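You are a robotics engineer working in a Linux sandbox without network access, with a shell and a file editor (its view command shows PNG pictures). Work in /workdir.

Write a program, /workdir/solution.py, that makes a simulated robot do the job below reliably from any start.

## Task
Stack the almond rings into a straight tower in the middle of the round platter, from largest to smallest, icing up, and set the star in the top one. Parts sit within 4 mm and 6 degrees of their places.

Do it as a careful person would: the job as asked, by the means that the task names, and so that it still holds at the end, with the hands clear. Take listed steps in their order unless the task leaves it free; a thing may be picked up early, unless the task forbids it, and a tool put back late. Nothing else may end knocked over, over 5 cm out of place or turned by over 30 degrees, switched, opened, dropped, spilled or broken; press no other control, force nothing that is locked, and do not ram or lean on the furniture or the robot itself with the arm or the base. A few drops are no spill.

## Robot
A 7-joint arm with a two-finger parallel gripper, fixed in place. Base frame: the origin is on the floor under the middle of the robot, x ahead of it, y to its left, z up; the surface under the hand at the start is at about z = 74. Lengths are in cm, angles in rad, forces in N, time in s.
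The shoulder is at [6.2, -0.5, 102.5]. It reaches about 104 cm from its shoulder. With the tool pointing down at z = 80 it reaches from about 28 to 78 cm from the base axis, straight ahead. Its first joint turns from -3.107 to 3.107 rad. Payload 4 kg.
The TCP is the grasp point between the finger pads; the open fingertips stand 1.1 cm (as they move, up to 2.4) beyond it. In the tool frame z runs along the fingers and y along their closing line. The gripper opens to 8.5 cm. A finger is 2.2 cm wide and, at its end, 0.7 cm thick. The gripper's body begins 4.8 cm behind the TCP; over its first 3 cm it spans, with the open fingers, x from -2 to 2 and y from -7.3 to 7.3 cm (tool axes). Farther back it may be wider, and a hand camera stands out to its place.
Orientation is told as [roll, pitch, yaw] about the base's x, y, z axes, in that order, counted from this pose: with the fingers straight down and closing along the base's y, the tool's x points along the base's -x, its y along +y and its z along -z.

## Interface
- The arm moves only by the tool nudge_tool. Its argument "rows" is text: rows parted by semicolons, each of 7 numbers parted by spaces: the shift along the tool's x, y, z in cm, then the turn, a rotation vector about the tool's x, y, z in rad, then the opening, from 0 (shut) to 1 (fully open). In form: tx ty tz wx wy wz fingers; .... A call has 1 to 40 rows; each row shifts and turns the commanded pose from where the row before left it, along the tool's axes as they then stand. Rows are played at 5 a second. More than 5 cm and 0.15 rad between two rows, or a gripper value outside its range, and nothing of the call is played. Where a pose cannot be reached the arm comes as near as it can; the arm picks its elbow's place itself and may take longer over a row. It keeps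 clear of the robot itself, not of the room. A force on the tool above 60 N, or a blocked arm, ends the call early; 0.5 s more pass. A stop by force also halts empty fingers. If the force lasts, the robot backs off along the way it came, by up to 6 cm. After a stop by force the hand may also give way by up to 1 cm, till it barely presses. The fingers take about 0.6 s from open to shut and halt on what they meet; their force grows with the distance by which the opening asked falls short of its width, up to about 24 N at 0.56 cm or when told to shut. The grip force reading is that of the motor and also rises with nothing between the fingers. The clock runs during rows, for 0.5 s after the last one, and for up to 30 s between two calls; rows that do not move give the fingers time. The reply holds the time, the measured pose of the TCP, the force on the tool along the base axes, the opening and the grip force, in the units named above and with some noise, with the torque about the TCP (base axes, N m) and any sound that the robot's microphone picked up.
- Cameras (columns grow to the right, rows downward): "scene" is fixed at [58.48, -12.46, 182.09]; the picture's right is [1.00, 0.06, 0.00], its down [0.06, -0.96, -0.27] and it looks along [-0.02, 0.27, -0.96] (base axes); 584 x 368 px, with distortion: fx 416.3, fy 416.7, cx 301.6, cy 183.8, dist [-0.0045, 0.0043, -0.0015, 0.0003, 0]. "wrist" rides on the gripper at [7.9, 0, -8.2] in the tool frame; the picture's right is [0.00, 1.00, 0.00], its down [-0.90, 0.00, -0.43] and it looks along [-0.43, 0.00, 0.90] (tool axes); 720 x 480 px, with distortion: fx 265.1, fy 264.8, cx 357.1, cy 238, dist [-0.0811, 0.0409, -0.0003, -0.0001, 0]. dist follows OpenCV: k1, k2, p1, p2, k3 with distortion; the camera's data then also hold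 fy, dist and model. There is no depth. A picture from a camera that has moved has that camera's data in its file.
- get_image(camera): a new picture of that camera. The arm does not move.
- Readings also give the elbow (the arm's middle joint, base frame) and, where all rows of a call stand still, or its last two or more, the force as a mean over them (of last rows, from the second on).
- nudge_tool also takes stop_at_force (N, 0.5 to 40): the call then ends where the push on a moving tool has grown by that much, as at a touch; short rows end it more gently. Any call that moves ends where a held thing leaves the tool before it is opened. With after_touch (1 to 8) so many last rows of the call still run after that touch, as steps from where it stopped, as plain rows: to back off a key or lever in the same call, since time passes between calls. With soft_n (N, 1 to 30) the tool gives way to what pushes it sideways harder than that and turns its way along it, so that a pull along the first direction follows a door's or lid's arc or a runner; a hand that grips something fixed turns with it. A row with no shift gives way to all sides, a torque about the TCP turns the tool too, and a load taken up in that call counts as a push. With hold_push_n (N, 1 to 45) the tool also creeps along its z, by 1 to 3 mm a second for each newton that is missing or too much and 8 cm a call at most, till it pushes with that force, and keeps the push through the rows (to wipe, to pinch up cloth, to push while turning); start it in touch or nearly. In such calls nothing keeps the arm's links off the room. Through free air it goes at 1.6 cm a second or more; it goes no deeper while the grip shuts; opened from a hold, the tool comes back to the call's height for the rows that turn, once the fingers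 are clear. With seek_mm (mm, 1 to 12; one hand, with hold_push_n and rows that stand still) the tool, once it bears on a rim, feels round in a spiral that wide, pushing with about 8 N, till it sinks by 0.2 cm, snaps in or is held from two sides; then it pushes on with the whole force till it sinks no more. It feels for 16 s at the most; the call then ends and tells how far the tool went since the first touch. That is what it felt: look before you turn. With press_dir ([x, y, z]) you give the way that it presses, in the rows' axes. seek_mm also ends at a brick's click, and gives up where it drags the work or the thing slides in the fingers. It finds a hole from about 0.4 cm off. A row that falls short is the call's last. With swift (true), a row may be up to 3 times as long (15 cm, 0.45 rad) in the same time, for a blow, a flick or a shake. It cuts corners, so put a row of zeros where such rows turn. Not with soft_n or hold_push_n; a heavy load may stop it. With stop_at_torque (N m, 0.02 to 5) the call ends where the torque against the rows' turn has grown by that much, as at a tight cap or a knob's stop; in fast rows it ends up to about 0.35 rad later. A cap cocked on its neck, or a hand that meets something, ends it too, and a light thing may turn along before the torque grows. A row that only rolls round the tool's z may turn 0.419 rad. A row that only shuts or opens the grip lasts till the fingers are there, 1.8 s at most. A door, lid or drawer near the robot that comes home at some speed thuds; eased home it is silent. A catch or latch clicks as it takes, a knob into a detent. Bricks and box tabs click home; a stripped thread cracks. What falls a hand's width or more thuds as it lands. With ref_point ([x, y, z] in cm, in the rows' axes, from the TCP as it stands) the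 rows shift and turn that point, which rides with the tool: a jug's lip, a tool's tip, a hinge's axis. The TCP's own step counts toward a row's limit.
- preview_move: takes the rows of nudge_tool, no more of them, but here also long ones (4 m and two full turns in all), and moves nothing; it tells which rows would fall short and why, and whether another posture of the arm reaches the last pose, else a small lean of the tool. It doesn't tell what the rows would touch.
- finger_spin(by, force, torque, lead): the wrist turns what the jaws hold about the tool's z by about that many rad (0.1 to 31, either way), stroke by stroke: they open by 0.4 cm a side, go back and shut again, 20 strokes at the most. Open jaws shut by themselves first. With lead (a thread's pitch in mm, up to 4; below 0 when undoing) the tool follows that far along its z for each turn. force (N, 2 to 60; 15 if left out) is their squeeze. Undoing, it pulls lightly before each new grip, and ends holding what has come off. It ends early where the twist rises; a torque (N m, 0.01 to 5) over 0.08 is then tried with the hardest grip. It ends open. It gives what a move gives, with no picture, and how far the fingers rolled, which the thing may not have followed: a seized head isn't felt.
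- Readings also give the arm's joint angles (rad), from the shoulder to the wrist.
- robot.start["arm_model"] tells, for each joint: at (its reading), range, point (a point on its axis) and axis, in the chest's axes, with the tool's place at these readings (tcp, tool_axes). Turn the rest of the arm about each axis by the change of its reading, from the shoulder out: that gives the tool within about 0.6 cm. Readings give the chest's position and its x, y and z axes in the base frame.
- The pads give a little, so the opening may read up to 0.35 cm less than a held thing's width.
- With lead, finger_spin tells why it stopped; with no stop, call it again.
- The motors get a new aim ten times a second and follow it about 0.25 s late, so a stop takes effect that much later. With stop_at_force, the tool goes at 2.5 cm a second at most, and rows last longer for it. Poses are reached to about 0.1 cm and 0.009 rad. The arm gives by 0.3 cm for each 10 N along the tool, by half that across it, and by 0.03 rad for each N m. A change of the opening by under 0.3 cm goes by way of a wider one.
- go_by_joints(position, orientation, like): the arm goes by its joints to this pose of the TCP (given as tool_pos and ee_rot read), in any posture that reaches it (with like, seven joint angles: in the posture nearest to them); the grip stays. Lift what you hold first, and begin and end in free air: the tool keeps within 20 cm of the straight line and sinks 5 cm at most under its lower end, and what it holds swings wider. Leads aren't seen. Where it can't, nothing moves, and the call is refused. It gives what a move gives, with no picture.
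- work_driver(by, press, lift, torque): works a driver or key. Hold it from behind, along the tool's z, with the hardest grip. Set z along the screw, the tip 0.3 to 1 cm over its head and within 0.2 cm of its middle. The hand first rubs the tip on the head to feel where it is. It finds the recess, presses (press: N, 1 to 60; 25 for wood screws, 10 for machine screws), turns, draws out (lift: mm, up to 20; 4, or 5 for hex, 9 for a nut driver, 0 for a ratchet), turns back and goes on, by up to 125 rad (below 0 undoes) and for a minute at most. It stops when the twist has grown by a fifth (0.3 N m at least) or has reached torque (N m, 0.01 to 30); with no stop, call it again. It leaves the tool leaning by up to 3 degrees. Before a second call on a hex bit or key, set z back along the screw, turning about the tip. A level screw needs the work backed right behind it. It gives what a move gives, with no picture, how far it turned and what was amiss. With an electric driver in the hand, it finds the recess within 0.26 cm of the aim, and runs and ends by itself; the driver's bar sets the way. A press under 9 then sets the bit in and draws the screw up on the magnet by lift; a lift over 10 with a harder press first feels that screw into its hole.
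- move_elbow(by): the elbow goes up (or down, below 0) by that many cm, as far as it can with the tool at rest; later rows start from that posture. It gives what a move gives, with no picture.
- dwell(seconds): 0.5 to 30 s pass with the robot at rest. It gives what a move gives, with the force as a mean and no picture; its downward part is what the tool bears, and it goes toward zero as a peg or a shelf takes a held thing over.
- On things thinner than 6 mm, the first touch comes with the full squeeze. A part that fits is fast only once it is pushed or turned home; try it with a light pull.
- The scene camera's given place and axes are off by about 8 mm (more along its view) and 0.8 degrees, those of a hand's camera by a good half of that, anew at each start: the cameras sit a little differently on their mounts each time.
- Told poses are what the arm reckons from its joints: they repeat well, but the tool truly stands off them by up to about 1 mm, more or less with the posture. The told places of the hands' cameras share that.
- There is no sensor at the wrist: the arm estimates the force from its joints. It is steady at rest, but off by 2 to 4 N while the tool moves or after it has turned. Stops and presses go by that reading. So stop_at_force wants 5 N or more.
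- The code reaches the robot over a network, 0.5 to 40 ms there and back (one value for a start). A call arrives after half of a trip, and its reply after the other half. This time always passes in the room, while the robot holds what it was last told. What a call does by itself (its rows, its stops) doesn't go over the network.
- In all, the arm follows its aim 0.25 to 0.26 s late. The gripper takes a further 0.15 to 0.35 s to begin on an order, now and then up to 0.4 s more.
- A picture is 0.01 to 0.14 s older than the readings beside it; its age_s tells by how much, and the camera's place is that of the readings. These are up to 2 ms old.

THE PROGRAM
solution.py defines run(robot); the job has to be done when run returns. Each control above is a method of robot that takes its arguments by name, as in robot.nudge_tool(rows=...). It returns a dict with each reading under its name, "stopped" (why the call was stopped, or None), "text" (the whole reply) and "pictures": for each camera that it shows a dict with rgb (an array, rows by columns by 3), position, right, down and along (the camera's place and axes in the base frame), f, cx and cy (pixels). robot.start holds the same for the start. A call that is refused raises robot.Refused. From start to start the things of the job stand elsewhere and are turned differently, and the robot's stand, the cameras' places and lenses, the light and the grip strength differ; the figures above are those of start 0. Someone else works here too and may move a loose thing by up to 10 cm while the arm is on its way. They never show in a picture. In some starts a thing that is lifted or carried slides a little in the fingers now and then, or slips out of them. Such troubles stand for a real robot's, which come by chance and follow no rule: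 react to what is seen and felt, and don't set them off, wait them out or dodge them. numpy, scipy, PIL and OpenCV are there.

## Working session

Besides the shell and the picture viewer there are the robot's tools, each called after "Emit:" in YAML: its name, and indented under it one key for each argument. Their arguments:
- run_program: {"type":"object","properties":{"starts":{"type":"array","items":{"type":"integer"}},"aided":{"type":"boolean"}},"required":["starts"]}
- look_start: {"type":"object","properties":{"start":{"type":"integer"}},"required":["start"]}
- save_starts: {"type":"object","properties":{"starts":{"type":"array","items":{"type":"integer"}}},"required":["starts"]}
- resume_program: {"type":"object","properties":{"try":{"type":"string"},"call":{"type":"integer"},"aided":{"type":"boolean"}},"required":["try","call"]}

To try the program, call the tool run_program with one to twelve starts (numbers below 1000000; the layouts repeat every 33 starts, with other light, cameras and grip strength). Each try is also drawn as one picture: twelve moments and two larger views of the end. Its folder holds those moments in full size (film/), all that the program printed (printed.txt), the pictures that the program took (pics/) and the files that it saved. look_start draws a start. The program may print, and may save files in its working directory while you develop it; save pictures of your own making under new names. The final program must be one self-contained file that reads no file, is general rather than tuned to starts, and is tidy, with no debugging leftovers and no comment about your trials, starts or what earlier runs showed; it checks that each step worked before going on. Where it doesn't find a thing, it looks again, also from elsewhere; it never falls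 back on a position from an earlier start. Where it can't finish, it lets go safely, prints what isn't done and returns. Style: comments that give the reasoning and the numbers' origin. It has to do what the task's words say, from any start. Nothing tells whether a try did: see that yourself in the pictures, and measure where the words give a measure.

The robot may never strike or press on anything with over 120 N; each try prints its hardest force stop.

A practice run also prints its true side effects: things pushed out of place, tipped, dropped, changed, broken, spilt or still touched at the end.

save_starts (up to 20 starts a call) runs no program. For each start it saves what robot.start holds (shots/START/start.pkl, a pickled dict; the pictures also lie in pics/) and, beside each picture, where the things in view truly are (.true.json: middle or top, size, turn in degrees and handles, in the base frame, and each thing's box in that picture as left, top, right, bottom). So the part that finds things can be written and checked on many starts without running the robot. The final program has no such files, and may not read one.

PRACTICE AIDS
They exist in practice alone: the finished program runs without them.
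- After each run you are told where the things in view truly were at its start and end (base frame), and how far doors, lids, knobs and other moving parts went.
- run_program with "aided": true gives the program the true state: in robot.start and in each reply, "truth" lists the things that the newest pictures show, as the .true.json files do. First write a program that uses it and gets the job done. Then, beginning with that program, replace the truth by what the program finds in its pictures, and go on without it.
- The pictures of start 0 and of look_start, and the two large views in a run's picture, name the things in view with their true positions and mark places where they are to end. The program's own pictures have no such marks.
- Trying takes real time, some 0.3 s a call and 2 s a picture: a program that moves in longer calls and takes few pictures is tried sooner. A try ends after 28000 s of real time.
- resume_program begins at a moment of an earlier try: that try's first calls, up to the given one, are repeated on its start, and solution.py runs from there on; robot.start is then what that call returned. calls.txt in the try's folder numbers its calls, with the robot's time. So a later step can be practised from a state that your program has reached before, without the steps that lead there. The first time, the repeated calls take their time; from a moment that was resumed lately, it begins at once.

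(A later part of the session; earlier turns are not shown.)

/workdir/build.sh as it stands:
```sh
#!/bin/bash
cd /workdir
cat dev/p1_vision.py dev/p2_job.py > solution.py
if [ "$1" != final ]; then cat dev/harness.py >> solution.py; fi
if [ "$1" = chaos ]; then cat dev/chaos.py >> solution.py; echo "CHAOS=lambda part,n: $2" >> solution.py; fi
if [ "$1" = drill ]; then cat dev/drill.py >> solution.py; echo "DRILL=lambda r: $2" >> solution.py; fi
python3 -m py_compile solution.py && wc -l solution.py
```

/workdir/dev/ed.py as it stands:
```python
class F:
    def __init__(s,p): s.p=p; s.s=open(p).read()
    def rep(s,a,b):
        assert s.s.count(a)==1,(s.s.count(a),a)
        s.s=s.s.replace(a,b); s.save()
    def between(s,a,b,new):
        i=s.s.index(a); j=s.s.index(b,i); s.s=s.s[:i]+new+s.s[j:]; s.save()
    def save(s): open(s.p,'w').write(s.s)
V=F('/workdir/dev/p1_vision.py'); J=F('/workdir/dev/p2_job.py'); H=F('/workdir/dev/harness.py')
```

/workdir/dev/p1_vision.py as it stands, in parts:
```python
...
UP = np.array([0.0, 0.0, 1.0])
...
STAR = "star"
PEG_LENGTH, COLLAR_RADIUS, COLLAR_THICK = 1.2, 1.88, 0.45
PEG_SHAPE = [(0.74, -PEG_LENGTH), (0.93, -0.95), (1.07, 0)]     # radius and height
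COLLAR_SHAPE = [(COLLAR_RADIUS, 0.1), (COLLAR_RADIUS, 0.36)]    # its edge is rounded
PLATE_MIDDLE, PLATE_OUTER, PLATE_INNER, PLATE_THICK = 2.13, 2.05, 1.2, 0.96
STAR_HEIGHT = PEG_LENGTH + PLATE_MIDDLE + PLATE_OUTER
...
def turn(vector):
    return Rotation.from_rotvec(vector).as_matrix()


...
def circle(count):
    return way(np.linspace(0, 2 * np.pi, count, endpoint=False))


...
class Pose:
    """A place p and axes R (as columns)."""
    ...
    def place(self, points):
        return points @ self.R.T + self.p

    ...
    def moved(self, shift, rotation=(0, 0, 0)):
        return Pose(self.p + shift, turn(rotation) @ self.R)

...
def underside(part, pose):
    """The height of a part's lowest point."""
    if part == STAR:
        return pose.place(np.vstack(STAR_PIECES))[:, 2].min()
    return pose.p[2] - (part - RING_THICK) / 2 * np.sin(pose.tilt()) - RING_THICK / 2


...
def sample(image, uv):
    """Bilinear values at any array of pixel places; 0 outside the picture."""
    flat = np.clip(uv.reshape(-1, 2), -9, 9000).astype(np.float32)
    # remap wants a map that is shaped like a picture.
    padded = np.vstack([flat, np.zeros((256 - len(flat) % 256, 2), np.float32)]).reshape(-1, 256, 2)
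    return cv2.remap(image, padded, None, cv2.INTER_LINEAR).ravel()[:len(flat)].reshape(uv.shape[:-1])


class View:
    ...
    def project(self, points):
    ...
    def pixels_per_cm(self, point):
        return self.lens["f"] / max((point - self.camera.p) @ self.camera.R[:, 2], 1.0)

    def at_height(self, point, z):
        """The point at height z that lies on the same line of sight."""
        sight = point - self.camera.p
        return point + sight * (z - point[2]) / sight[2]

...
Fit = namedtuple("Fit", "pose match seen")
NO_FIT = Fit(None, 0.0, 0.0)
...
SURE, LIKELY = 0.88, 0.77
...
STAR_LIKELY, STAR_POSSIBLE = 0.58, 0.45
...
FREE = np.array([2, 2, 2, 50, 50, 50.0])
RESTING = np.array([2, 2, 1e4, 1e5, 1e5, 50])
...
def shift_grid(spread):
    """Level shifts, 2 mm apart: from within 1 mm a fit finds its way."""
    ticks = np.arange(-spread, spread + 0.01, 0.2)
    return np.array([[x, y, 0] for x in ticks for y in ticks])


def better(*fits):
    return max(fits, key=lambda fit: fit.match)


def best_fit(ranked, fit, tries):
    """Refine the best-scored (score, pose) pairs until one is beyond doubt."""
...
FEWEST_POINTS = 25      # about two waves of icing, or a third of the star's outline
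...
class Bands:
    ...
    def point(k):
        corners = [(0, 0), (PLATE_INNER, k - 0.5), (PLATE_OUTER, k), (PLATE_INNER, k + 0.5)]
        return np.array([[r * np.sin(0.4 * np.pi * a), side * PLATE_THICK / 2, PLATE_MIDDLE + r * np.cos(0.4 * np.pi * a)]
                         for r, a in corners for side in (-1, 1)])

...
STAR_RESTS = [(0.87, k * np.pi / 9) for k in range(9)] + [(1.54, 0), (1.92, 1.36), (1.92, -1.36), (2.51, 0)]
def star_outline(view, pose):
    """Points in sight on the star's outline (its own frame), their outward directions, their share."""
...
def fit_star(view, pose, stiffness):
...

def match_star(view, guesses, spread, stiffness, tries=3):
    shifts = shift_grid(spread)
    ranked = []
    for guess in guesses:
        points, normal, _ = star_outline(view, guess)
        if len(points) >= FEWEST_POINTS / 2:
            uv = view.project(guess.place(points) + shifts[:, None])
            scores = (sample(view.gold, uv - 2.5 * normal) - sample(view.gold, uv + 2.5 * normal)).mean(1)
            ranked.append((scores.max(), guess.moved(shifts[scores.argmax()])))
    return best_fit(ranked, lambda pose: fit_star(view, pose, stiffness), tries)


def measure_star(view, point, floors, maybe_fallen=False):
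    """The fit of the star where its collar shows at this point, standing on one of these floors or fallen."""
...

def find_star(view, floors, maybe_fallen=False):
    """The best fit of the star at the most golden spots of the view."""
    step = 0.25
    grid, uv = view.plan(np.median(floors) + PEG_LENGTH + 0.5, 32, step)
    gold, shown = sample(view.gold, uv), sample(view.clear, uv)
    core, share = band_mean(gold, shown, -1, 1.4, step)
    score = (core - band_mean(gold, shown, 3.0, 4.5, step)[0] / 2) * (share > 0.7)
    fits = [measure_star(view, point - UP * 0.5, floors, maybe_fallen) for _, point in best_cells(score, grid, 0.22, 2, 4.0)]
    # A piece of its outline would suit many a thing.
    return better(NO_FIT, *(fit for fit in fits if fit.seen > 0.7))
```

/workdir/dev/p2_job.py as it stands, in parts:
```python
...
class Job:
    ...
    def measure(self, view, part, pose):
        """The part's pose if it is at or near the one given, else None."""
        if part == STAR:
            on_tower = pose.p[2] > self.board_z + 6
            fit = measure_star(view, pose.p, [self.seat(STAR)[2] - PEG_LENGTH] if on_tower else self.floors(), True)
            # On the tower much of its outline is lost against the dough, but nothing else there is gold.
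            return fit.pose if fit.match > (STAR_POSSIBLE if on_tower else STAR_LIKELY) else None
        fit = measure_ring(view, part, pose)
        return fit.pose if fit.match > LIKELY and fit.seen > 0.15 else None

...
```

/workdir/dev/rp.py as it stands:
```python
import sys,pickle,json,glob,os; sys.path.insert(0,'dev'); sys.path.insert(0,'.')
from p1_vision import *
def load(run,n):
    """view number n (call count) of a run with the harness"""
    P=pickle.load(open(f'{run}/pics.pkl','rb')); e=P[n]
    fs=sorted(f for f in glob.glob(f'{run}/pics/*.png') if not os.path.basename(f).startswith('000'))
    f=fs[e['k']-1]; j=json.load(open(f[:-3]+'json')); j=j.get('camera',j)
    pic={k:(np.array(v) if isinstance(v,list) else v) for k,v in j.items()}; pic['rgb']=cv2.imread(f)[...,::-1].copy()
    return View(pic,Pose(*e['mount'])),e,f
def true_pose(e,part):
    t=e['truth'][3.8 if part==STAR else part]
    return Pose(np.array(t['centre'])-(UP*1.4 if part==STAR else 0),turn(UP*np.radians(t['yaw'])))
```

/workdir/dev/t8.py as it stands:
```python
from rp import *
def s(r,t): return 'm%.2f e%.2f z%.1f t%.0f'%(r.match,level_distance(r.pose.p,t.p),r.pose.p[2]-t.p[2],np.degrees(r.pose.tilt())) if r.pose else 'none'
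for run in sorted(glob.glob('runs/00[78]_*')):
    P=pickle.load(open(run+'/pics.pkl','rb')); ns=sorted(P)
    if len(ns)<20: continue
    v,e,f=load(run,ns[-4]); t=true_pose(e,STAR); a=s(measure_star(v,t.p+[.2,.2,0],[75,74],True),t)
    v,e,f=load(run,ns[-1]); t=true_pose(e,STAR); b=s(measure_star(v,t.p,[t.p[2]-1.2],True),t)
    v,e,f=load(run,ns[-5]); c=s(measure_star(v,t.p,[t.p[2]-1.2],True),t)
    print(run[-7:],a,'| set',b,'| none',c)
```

View /workdir/pics/a.png

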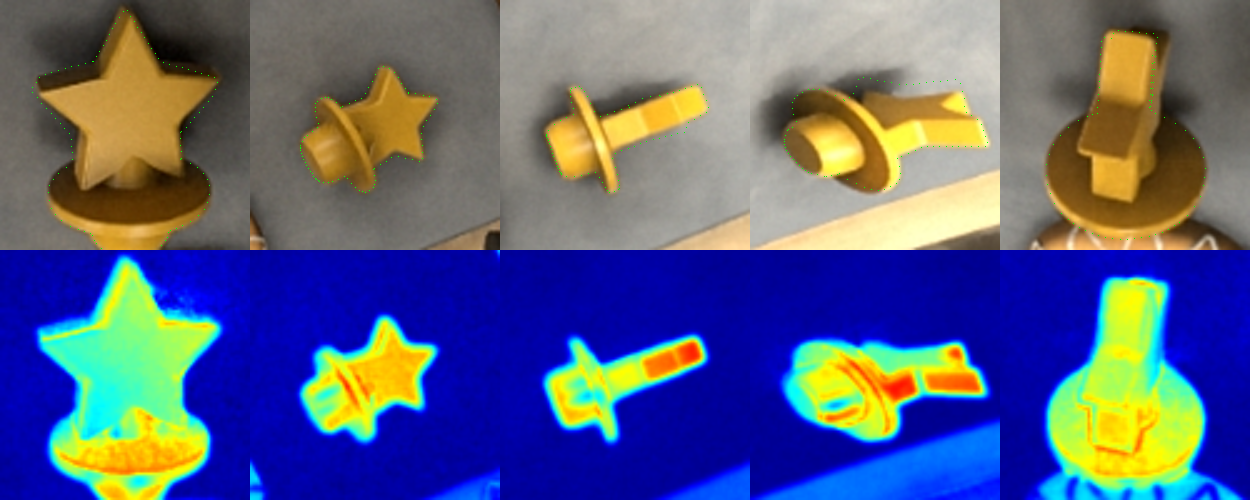

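```bash
cd /workdir && python3 - <<'E'
import sys; sys.path.insert(0,'dev')
from ed import *
V.rep("2.13, 2.05, 1.2, 0.96","2.13, 2.05, 1.0, 0.96")
V.rep("PEG_SHAPE = [(0.74, -PEG_LENGTH), (0.93, -0.95), (1.07, 0)]     # radius and height","PEG_SHAPE = [(0.74, -PEG_LENGTH), (0.93, -0.95), (1.07, 0), (0.5, 1.2)]     # radius and height, with the stem")
E
cat > dev/t17.py <<'E'
from rp import *
import p1_vision as V,time
def cover(view,pose,d=.15):
    pts,n,seen=star_outline(view,pose); uv=view.project(pose.place(pts)); k=max(d*view.pixels_per_cm(pose.p),1.5)
    return np.mean(sample(view.gold,uv-k*n)-sample(view.gold,uv+k*n)>.08)
yaws=[turn(UP*y) for y in np.arange(24)*np.pi/12]
def fallen(view,point,z):
    shifts=shift_grid(1.4); R=[]
    for (tilt,spin),yaw in product(STAR_RESTS,yaws):
        pose=Pose(R=yaw@turn([0,tilt,0])@turn(UP*spin))*Pose(-UP*.9); g=pose.moved(view.at_height(point,z-underside(STAR,pose)))
        pts,n,_=star_outline(view,g)
        if len(pts)<12: continue
        uv=view.project(g.place(pts)+shifts[:,None]); sc=(sample(view.gold,uv-2.5*n)-sample(view.gold,uv+2.5*n)).mean(1); R.append((sc.max(),g.moved(shifts[sc.argmax()])))
    R.sort(key=lambda r:-r[0]); F=[fit_star(view,p,RESTING) for s,p in R[:15]]
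    return sorted([(cover(view,f.pose),f.match,f.pose) for f in F if f.pose],key=lambda r:-r[0])
for run,ns in (('runs/011_start36',(35,37,39,43,47)),('runs/011_start3',(50,52,56,62)),('runs/012_start3',(37,39,41,45,55)),('runs/012_start37',(33,35,63,67,71,77,79,87,48))):
    for n in ns:
        v,e,f=load(run,n); T=e['truth'][3.8]; c=np.array(T['centre']); R=fallen(v,c+[.3,.2,0],75); up=measure_star(v,c,[75,74])
        b=R[0]; o=next((r for r in R if np.linalg.norm(r[2].R[:,2]-b[2].R[:,2])>.4),(0,0))
        print(n,T['tilt'],'up m%.2f c%.2f'%(up.match,cover(v,up.pose)),'| c%.2f m%.2f'%b[:2],(b[2].place(UP*1.4)-c).round(1),round(np.degrees(b[2].tilt())),'| other c%.2f m%.2f'%o[:2])
E
python3 dev/t17.py
```

```text
35 90 up m0.31 c0.45 | c0.97 m0.71 [0.2 0.1 0. ] 88 | other c0.92 m0.58
37 90 up m0.34 c0.46 | c0.93 m0.50 [0.1 0.  0. ] 88 | other c0.64 m0.28
39 90 up m0.33 c0.46 | c0.93 m0.66 [0.1 0.  0. ] 88 | other c0.77 m0.48
43 90 up m0.25 c0.48 | c0.90 m0.45 [0.2 0.  0. ] 88 | other c0.72 m0.30
47 90 up m0.19 c0.50 | c0.80 m0.39 [-0.2  0.9 -0.5] 110 | other c0.78 m0.55
50 144 up m0.47 c0.70 | c0.92 m0.76 [-0.  -0.   0.2] 144 | other c0.71 m0.42
52 144 up m0.42 c0.87 | c1.00 m0.69 [-0.  -0.1  0.2] 144 | other c0.81 m0.39
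56 144 up m0.28 c0.50 | c1.00 m0.82 [-0.  -0.   0.1] 144 | other c0.65 m0.33
62 144 up m0.22 c0.44 | c0.94 m0.69 [-0.  -0.   0.1] 144 | other c0.56 m0.23
37 109 up m0.57 c0.75 | c1.00 m0.90 [-0.2  0.2  0.1] 110 | other c0.93 m0.41
39 109 up m0.23 c0.41 | c0.99 m0.64 [-0.2  0.2  0.1] 110 | other c0.59 m0.18
41 109 up m0.35 c0.51 | c1.00 m0.82 [-0.1  0.1  0.1] 110 | other c0.66 m0.27
45 109 up m0.24 c0.48 | c1.00 m0.62 [-0.2  0.2  0.1] 110 | other c0.57 m0.24
55 109 up m0.35 c0.53 | c1.00 m0.83 [-0.1  0.2  0.1] 110 | other c0.66 m0.25
33 90 up m0.22 c0.44 | c0.99 m0.75 [ 0.1 -0.1  0. ] 88 | other c0.58 m0.26
35 90 up m0.24 c0.48 | c1.00 m0.68 [ 0.  -0.3  0. ] 88 | other c0.62 m0.22
63 88 up m0.31 c0.50 | c0.97 m0.52 [0. 0. 0.] 88 | other c0.75 m0.40
67 88 up m0.33 c0.53 | c0.97 m0.52 [-0.   0.1  0. ] 88 | other c0.77 m0.49
71 88 up m0.25 c0.55 | c0.93 m0.24 [0.  0.1 0. ] 88 | other c0.72 m0.37
77 88 up m0.29 c0.44 | c0.96 m0.60 [-0.   0.1  0. ] 88 | other c0.70 m0.42
79 88 up m0.22 c0.29 | c0.91 m0.49 [0.  0.3 0. ] 88 | other c0.76 m0.42
87 88 up m0.20 c0.35 | c0.87 m0.38 [ 0.1  0.2 -0. ] 89 | other c0.71 m0.42
48 0 up m0.91 c1.00 | c0.60 m0.40 [ 1.   0.3 -0.3] 50 | other c0.58 m0.34
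```

```bash
cd /workdir && python3 - <<'E'
import sys; sys.path.insert(0,'dev')
from ed import *
V.between('def match_star(','def find_star','''def rank_stars(view, guesses, spread):
    """(score, pose) for each guess, shifted to where it has the most gold inside its outline and not outside."""
    shifts, ranked = shift_grid(spread), []
    for guess in guesses:
        points, normal, _ = star_outline(view, guess)
        if len(points) >= FEWEST_POINTS / 2:
            uv = view.project(guess.place(points) + shifts[:, None])
            scores = (sample(view.gold, uv - 2.5 * normal) - sample(view.gold, uv + 2.5 * normal)).mean(1)
            ranked.append((scores.max(), guess.moved(shifts[scores.argmax()])))
    return ranked


def match_star(view, guesses, spread, stiffness, tries=3):
    return best_fit(rank_stars(view, guesses, spread), lambda pose: fit_star(view, pose, stiffness), tries)


def by_silhouette(view, fit):
    """A fit of the star, rated anew by the share of its outline that has gold just inside and none outside."""
    if fit.pose is None:
        return fit
    points, normal, seen = star_outline(view, fit.pose)
    uv, step = view.project(fit.pose.place(points)), normal * max(0.15 * view.pixels_per_cm(fit.pose.p), 1.5)
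    return Fit(fit.pose, np.mean(sample(view.gold, uv - step) - sample(view.gold, uv + step) > 0.08), seen)


def match_fallen_star(view, point, floor):
    """The best of the ways in which the star may lie about this point. Its facets would blur a finer rating."""
    guesses = []
    for (tilt, spin), yaw in product(STAR_RESTS, np.arange(24) * np.pi / 12):
        pose = Pose(R=turn(UP * yaw) @ turn([0, tilt, 0]) @ turn(UP * spin)) * Pose(-UP * 0.9)      # about its middle
        guesses.append(pose.moved(view.at_height(point, floor - underside(STAR, pose))))
    ranked = sorted(rank_stars(view, guesses, 1.4), key=lambda pair: -pair[0])[:15]
    return better(NO_FIT, *(by_silhouette(view, fit_star(view, pose, RESTING)) for _, pose in ranked))


def measure_star(view, point, floors, maybe_fallen=False):
    """The fit of the star where its collar shows at this point, standing on one of these floors or fallen."""
    yaws = [turn(UP * yaw) for yaw in np.arange(12) * np.pi / 12]
    fit = better(*(match_star(view, [Pose(view.at_height(point, z + PEG_LENGTH), yaw) for yaw in yaws], 1.2, RESTING)
                   for z in floors))
    if not maybe_fallen or fit.pose is None or fit.match > LIKELY:
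        return fit
    # With wood all round it, it lies on the table, the lowest floor.
    on_wood = np.median(sample(view.orange, view.project(point + circle(24) * 3.5))) > 0.13
    fallen = match_fallen_star(view, point, min(floors) if on_wood else max(floors))
    if fallen.match > max(0.85, by_silhouette(view, fit).match + 0.05):
        return fallen
    # A fit that is free to tilt always gains a little, so it has to be clearly the better one.
    aslant = fit_star(view, fit.pose, FREE)
    return aslant if aslant.match > fit.match + 0.1 else fit


''')
J.rep('''            return fit.pose if fit.match > (STAR_POSSIBLE if on_tower else STAR_LIKELY) else None''','''            return fit.pose if fit.match > (STAR_POSSIBLE if on_tower else STAR_LIKELY) and fit.seen > 0.5 else None''')
E
python3 dev/t8.py; ./build.sh drill "[STAR,STAR,STAR,8.2,13.8,5.8]"
```

```text
start33 m0.78 e0.14 z-0.0 t0 | set m0.70 e0.08 z0.0 t0 | none none
start41 m0.90 e0.16 z0.0 t0 | set m0.90 e0.23 z0.0 t0 | none none
start34 m0.85 e0.05 z-0.0 t0 | set m0.77 e0.06 z0.0 t0 | none none
start43 m0.96 e0.08 z0.0 t0 | set m0.65 e0.06 z0.0 t0 | none none
start53 m0.93 e0.23 z0.0 t0 | set m0.84 e0.11 z-0.0 t0 | none none
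start60 m0.95 e0.11 z0.0 t0 | set m0.75 e0.09 z0.0 t0 | none none
start61 m0.87 e0.16 z0.0 t0 | set m0.65 e0.26 z0.0 t0 | none none
start65 m0.78 e0.14 z0.0 t0 | set m0.72 e0.19 z0.0 t0 | none none
start69 m0.89 e0.31 z-0.0 t0 | set m0.77 e0.37 z0.0 t0 | none none
start71 m0.87 e0.16 z-0.0 t0 | set m0.73 e0.18 z0.0 t0 | none m0.01 e1.18 z0.0 t0
start78 m0.88 e0.08 z-0.0 t0 | set m0.72 e0.05 z-0.0 t0 | none none
start82 m0.88 e0.21 z-0.0 t0 | set m0.79 e0.19 z-0.0 t0 | none none
start91 m0.86 e0.08 z0.0 t0 | set m0.66 e0.08 z0.0 t0 | none m0.09 e1.38 z0.0 t0
1594 solution.py
```

Emit:
run_program:
  starts: [3,37]
  aided: true

```text
start 3: the program ran to its end; ended at 789 s after 298 calls; force stops 0; side effects: none; picture: runs/013_start3/film.png
truly, at the start (base frame, cm): cake platter middle [57.6, 33.2, 75.6], turned -44.0 degrees; almond ring middle [23.7, 49.2, 75.6], turned -44.0 degrees; almond ring middle [63.4, 10.4, 75.6], turned -7.0 degrees; almond ring middle [86.5, 11.1, 75.6], turned 30.0 degrees; almond ring middle [46.7, 49.3, 75.6], turned 67.0 degrees; almond ring middle [76.7, -2.2, 75.6], turned -149.0 degrees; almond ring middle [35.9, 61.1, 75.6], turned 141.0 degrees; almond ring middle [74.5, 23.3, 75.6], turned 178.0 degrees; almond ring middle [34.9, 37.0, 75.6], turned -145.0 degrees; almond ring middle [43.9, 22.8, 75.6], turned 23.0 degrees; almond ring middle [23.7, 49.2, 75.6], turned -71.0 degrees; almond ring middle [63.4, 10.4, 75.6], turned -34.0 degrees; almond ring middle [86.5, 11.1, 75.6], turned 3.0 degrees; almond ring middle [46.7, 49.3, 75.6], turned 40.0 degrees; star topper middle [51.2, 17.9, 77.6], turned -44.0 degrees; grey work board middle [54.5, 30.0, 74.5], turned -44.0 degrees
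truly, at the end (base frame, cm): cake platter middle [57.6, 33.2, 75.6], turned -44.0 degrees; almond ring middle [23.7, 49.2, 75.6], turned -44.0 degrees; almond ring middle [63.4, 10.4, 75.6], turned -7.0 degrees; almond ring middle [86.5, 11.1, 75.6], turned 30.0 degrees; almond ring middle [46.7, 49.3, 75.6], turned 67.0 degrees; almond ring middle [76.7, -2.2, 75.6], turned -149.0 degrees; almond ring middle [35.9, 61.1, 75.6], turned 141.0 degrees; almond ring middle [74.5, 23.3, 75.6], turned 178.0 degrees; almond ring middle [34.9, 37.0, 75.6], turned -145.0 degrees; almond ring middle [76.0, 11.8, 79.1], turned -45.0 degrees; almond ring middle [23.7, 49.2, 75.6], turned -71.0 degrees; almond ring middle [63.4, 10.4, 75.6], turned -34.0 degrees; almond ring middle [86.5, 11.1, 75.6], turned 3.0 degrees; almond ring middle [46.7, 49.3, 75.6], turned 40.0 degrees; star topper middle [36.8, 45.9, 77.6], turned -14.0 degrees
^^^^^^^^
  File "solution.py", line 1572, in _recover
    j.attempts[part]=2; j.approach(part); p=j.loose[part]
                        ~~~~~~~~~~^^^^^^
  File "solution.py", line 1267, in approach
    self.search(part, last)
    ~~~~~~~~~~~^^^^^^^^^^^^
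  File "solution.py", line 1512, in w
    try: r=fn(*a,**k)
           ~~^^^^^^^^
  File "solution.py", line 1160, in search
    raise Unfinished(f"{name(part)} is nowhere to be seen")
<run_path>.Unfinished: the 8.2 cm ring is nowhere to be seen

[('star', 0, 0, 0), ('star', 49, 1, 0), ('star', 88, 4, 0)]

start 37: the program ran to its end; ended at 386 s after 121 calls; force stops 0; side effects: none; picture: runs/013_start37/film.png
truly, at the start (base frame, cm): cake platter middle [49.7, -22.0, 75.6], turned -91.0 degrees; almond ring middle [38.2, 13.7, 75.6], turned -91.0 degrees; almond ring middle [36.9, -41.8, 75.6], turned -54.0 degrees; almond ring middle [53.1, -58.3, 75.6], turned -17.0 degrees; almond ring middle [54.0, -3.1, 75.6], turned 20.0 degrees; almond ring middle [36.1, -58.3, 75.6], turned 57.0 degrees; almond ring middle [55.2, 12.9, 75.6], turned 94.0 degrees; almond ring middle [53.9, -41.1, 75.6], turned 131.0 degrees; almond ring middle [37.0, -2.8, 75.6], turned 168.0 degrees; almond ring middle [33.8, -15.8, 75.6], turned -155.0 degrees; almond ring middle [38.2, 13.7, 75.6], turned -118.0 degrees; almond ring middle [36.9, -41.8, 75.6], turned -81.0 degrees; almond ring middle [53.1, -58.3, 75.6], turned -44.0 degrees; almond ring middle [54.0, -3.1, 75.6], turned -7.0 degrees; star topper middle [31.1, -26.0, 77.6], turned 27.0 degrees; grey work board middle [45.2, -22.0, 74.5], turned -91.0 degrees
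truly, at the end (base frame, cm): cake platter middle [49.7, -22.0, 75.6], turned -91.0 degrees; almond ring middle [38.2, 13.7, 75.6], turned -91.0 degrees; almond ring middle [36.9, -41.8, 75.6], turned -54.0 degrees; almond ring middle [53.1, -58.3, 75.6], turned -17.0 degrees; almond ring middle [54.0, -3.1, 75.6], turned 20.0 degrees; almond ring middle [36.1, -58.3, 75.6], turned 57.0 degrees; almond ring middle [55.2, 12.9, 75.6], turned 94.0 degrees; almond ring middle [53.9, -41.1, 75.6], turned 131.0 degrees; almond ring middle [37.0, -2.8, 75.6], turned 168.0 degrees; almond ring middle [33.8, -15.8, 75.6], turned -155.0 degrees; almond ring middle [38.2, 13.7, 75.6], turned -118.0 degrees; almond ring middle [36.9, -41.8, 75.6], turned -81.0 degrees; almond ring middle [54.0, -3.1, 75.6], turned -7.0 degrees; star topper middle [32.5, -15.9, 76.9], turned -98.0 degrees; grey work board middle [45.2, -22.0, 74.5], turned -91.0 degrees; ring cake leaflet middle [76.4, -13.3, 87.3], turned -84.0 degrees
t call last):
  File "solution.py", line 1591, in run
    t=_truth(j,part,'upset'); n=_recover(j,part); out.append((part,t,n,_truth(j,part,'end')))
                                ~~~~~~~~^^^^^^^^
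  File "solution.py", line 1572, in _recover
    j.attempts[part]=2; j.approach(part); p=j.loose[part]
                        ~~~~~~~~~~^^^^^^
  File "solution.py", line 1281, in approach
    raise Unfinished(f"the hand can't get at {name(part)}")
<run_path>.Unfinished: the hand can't get at the star

[]
```

```bash
cd /workdir; grep "TRUE\|plan_\|pick ->\|STOP\|measure_star.*True\|trace\|settle" runs/013_start3/log.txt | sed -n '/TRUE upset star.* 49/,$p' | cut -c1-185 | head -64; echo; grep "TRUE\|plan_\|pick ->\|STOP\|measure_star.*True" runs/013_start37/log.txt | sed -n '/TRUE/,$p' | cut -c1-185 | head -14
```

```text
TRUE upset star [47.5, 26.6, 77.4] 49
  measure_star V50 [48.13, 27.4, 75.66] (74.96 73.96) True -> Fit(P(48.26 27.46 76.34 t49.8) m0.96 s1.00) ERR [0.04, 0.06, -0.16] truetilt 49 2.0s
plan_grip  star -> P(47.69 26.62 77.91 t149.4) lean 0.53 twist 0.09 up -0.35 0.3s
measure_star V52 [48.26, 27.46, 76.34] (74.96 73.96) True -> Fit(P(48.27 27.48 76.34 t49.8) m0.94 s0.94) ERR [0.03, 0.11, -0.16] truetilt 49 1.4s
plan_grip  star -> P(47.72 26.70 77.96 t152.3) lean 0.48 twist 0.08 up -0.40 0.2s
 plan_grip  star -> P(47.72 26.70 77.96 t152.3) lean 0.48 twist 0.08 up -0.40 0.2s
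pick -> True  0.2s
 plan_laying  0.00 -> P(75.74 9.42 77.92 t156.8) lean 0.40 twist 1.69 tilt 0 0.1s
TRUE after righting star [75.6, 8.8, 77.6] 0
plan_grip  star -> P(75.71 8.83 79.92 t177.1) lean 0.05 twist -0.13 up 0.05 0.0s
measure_star V65 [75.83, 8.83, 76.16] (74.96 73.96) True -> Fit(P(75.56 8.85 76.16 t0.2) m0.85 s1.00) ERR [-0.03, 0.04, -0.04] truetilt 0 0.2s
plan_grip  star -> P(75.50 9.08 79.91 t174.3) lean 0.10 twist 1.70 up -0.10 0.0s
TRUE end star [75.6, 8.8, 77.6] 0
plan_grip  star -> P(75.50 9.08 79.91 t174.3) lean 0.10 twist 1.70 up -0.10 0.0s
measure_star V69 [75.56, 8.85, 76.16] (74.96 73.96) True -> Fit(P(75.55 8.84 76.16 t0.2) m0.95 s1.00) ERR [-0.05, 0.04, -0.04] truetilt 0 0.2s
plan_grip  star -> P(75.48 9.07 79.90 t174.3) lean 0.10 twist 1.72 up -0.10 0.0s
 plan_grip  star -> P(75.48 9.07 79.90 t174.3) lean 0.10 twist 1.72 up -0.10 0.0s
pick -> True  0.1s
TRUE upset star [42.3, 28.1, 76.9] 88
  measure_star V80 [42.9, 29.09, 75.66] (74.96 73.96) True -> Fit(P(43.12 29.31 76.84 t88.2) m0.93 s1.00) ERR [0.12, 0.01, -0.02] truetilt 88 2.2s
  measure_star V80 [12.4, 44.09, 75.66] (74.96 73.96) True -> Fit(P(11.83 44.73 76.16 t0.0) m0.44 s0.27) ERR [-30.47, 16.63, 0.66] truetilt 88 2.3s
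plan_grip  star -> P(42.64 28.60 78.38 t157.6) lean 0.39 twist 0.37 up -1.15 0.2s
measure_star V82 [43.12, 29.31, 76.84] (74.96 73.96) True -> Fit(P(43.11 29.32 76.83 t88.1) m0.88 s1.00) ERR [0.12, 0.0, -0.02] truetilt 88 2.2s
plan_grip  star -> P(42.66 28.59 78.38 t157.7) lean 0.39 twist 0.38 up -1.15 0.3s
 plan_grip  star -> P(42.66 28.59 78.38 t157.7) lean 0.39 twist 0.38 up -1.15 0.3s
pick -> True  0.4s
 plan_laying  0.00 -> P(43.73 31.52 78.00 t148.5) lean 0.55 twist 0.08 tilt 34 0.1s
TRUE after righting star [40.8, 28.9, 76.9] 88
plan_grip  star -> P(43.22 31.04 79.92 t180.0) lean 0.00 twist -0.71 up -0.00 0.0s
measure_star V95 [43.22, 31.04, 76.16] (74.96 73.96) True -> Fit(P(42.31 29.85 75.16 t0.2) m0.26 s1.00) ERR [1.51, 0.95, -0.34] truetilt 88 1.4s
  measure_star V97 [41.69, 29.69, 75.66] (74.96 73.96) True -> Fit(P(41.94 29.91 76.84 t88.2) m0.99 s1.00) ERR [0.11, 0.05, -0.02] truetilt 88 1.4s
plan_grip  star -> P(41.15 29.50 78.36 t156.1) lean 0.42 twist 0.05 up -1.15 0.2s
measure_star V99 [41.94, 29.91, 76.84] (74.96 73.96) True -> Fit(P(41.89 29.93 76.84 t88.0) m0.90 s1.00) ERR [0.04, 0.11, -0.02] truetilt 88 2.0s
plan_grip  star -> P(41.01 29.53 78.32 t152.9) lean 0.47 twist 0.01 up -1.10 0.2s
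 plan_grip  star -> P(41.01 29.53 78.32 t152.9) lean 0.47 twist 0.01 up -1.10 0.2s
pick -> True  0.3s
 plan_laying  0.00 -> P(43.80 31.60 77.99 t148.5) lean 0.55 twist 0.08 tilt 31 0.1s
TRUE after righting star [41.7, 27.5, 76.5] 103
plan_grip  star -> P(43.26 31.03 79.92 t180.0) lean 0.00 twist -0.71 up -0.00 0.0s
measure_star V112 [43.26, 31.03, 76.16] (74.96 73.96) True -> Fit(P(42.43 30.26 75.16 t0.0) m0.18 s1.00) ERR [0.73, 2.76, 0.06] truetilt 103 2.1s
  measure_star V114 [42.14, 28.25, 75.66] (74.96 73.96) True -> Fit(P(42.55 28.57 76.33 t49.7) m0.90 s0.74) ERR [0.13, 0.28, 0.74] truetilt 103 1.3s
plan_grip  star -> P(41.91 28.19 78.04 t159.8) lean 0.35 twist 0.31 up -0.55 0.2s
measure_star V116 [42.55, 28.57, 76.33] (74.96 73.96) True -> Fit(P(42.28 28.14 76.16 t0.1) m0.30 s1.00) ERR [0.58, 0.65, 1.06] truetilt 103 2.3s
  measure_star V118 [42.33, 28.24, 75.66] (74.96 73.96) True -> Fit(P(42.62 28.58 76.85 t109.7) m0.96 s1.00) ERR [-0.02, 0.16, -0.12] truetilt 103 1.3s
  measure_star V118 [11.33, 44.99, 75.66] (74.96 73.96) True -> Fit(P(10.75 45.71 76.16 t0.0) m0.32 s0.28) ERR [-30.95, 18.21, 1.06] truetilt 103 1.5s
plan_grip  star -> P(41.93 28.13 78.32 t158.4) lean 0.38 twist 0.07 up -1.55 0.3s
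measure_star V120 [42.62, 28.58, 76.85] (74.96 73.96) True -> Fit(P(42.27 28.17 76.16 t0.1) m0.33 s1.00) ERR [0.57, 0.67, 1.06] truetilt 103 1.6s
  measure_star V122 [42.32, 28.12, 75.66] (74.96 73.96) True -> Fit(P(42.63 28.52 76.33 t49.9) m0.92 s1.00) ERR [0.06, 0.39, 0.73] truetilt 103 1.7s
plan_grip  star -> P(41.83 28.15 77.98 t154.6) lean 0.44 twist 0.11 up -0.45 0.2s
measure_star V124 [42.63, 28.52, 76.33] (74.96 73.96) True -> Fit(P(42.60 28.60 76.86 t109.4) m0.88 s1.00) ERR [-0.04, 0.18, -0.11] truetilt 103 2.2s
plan_grip  star -> P(41.92 28.16 78.33 t158.7) lean 0.37 twist 0.07 up -1.55 0.3s
 plan_grip  star -> P(41.92 28.16 78.33 t158.7) lean 0.37 twist 0.07 up -1.55 0.3s
pick -> True  0.4s
 plan_laying  0.00 -> P(43.29 31.07 77.98 t148.5) lean 0.55 twist 0.08 tilt 57 0.1s
TRUE after righting star [41.9, 29.9, 77.4] 49
plan_grip  star -> P(42.81 30.62 79.92 t180.0) lean 0.00 twist -0.70 up -0.00 0.0s
measure_star V137 [42.81, 30.62, 76.16] (74.96 73.96) True -> Fit(P(42.58 30.69 76.34 t49.8) m1.00 s0.97) ERR [-0.1, 0.05, -0.16] truetilt 49 2.0s
plan_grip  star -> P(42.04 30.13 78.04 t158.7) lean 0.37 twist 0.02 up -0.50 0.3s
 plan_grip  star -> P(42.04 30.13 78.04 t158.7) lean 0.37 twist 0.02 up -0.50 0.2s
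pick -> True  0.3s
 plan_laying  0.00 -> P(37.30 46.52 77.88 t151.3) lean 0.50 twist -0.20 tilt 0 0.1s
TRUE after righting star [36.8, 45.9, 77.6] 0
plan_grip  star -> P(36.71 45.91 79.92 t180.0) lean 0.00 twist -0.99 up -0.00 0.0s
measure_star V150 [36.71, 45.91, 76.16] (74.96 73.96) True -> Fit(P(36.69 45.99 76.16 t0.0) m0.94 s1.00) ERR [-0.11, 0.09, -0.04] truetilt 0 0.2s

TRUE upset star [32.5, -15.9, 76.9] 88
  measure_star V33 [33.67, -16.46, 75.73] (75.03 74.03) True -> Fit(P(33.08 -16.31 75.23 t0.0) m0.35 s1.00) ERR [0.58, -0.4, -0.27] truetilt 88 1.2s
  measure_star V35 [33.76, -16.69, 75.73] (75.03 74.03) True -> Fit(P(33.83 -16.73 75.91 t88.0) m0.86 s1.00) ERR [0.01, -0.37, -0.94] truetilt 88 1.2s
plan_grip  star -> P(33.51 -16.26 77.53 t165.7) lean 0.25 twist 0.19 up -1.40 0.2s
measure_star V37 [33.83, -16.73, 75.91] (75.03 74.03) True -> Fit(P(33.36 -16.10 76.24 t0.1) m0.42 s1.00) ERR [0.86, -0.2, 0.74] truetilt 88 2.4s
  measure_star V39 [33.74, -16.21, 75.73] (75.03 74.03) True -> Fit(P(33.73 -16.31 75.91 t88.4) m0.91 s1.00) ERR [-0.1, 0.0, -0.95] truetilt 88 2.1s
plan_grip  star -> P(33.38 -15.89 77.54 t166.8) lean 0.23 twist 0.22 up -1.40 0.4s
measure_star V41 [33.73, -16.31, 75.91] (75.03 74.03) True -> Fit(P(33.35 -16.11 76.24 t0.1) m0.37 s1.00) ERR [0.85, -0.2, 0.74] truetilt 88 1.4s
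  measure_star V43 [33.63, -16.29, 75.73] (75.03 74.03) True -> Fit(P(33.20 -16.10 75.23 t0.0) m0.28 s1.00) ERR [0.7, -0.2, -0.27] truetilt 88 2.2s
  measure_star V45 [33.8, -16.79, 75.73] (75.03 74.03) True -> Fit(P(33.33 -15.72 76.23 t0.1) m0.24 s1.00) ERR [0.83, 0.18, 0.73] truetilt 88 1.4s
  measure_star V47 [25.1, 15.18, 75.73] (75.03 74.03) True -> Fit(P(24.72 15.95 75.54 t14.2) m0.43 s0.50) ERR [-8.03, 31.61, -0.01] truetilt 88 1.5s
  measure_star V47 [33.6, -16.32, 75.73] (75.03 74.03) True -> Fit(P(33.19 -16.08 75.23 t0.0) m0.33 s1.00) ERR [0.69, -0.18, -0.27] truetilt 88 1.5s
  measure_star V49 [32.93, -14.89, 75.73] (75.03 74.03) True -> Fit(P(33.38 -16.41 76.23 t0.1) m0.31 s1.00) ERR [0.88, -0.51, 0.73] truetilt 88 2.2s
  measure_star V49 [25.68, -66.39, 75.73] (75.03 74.03) True -> Fit(P(25.26 -66.23 76.23 t0.2) m0.37 s0.44) ERR [-7.24, -50.33, 0.73] truetilt 88 2.3s
```

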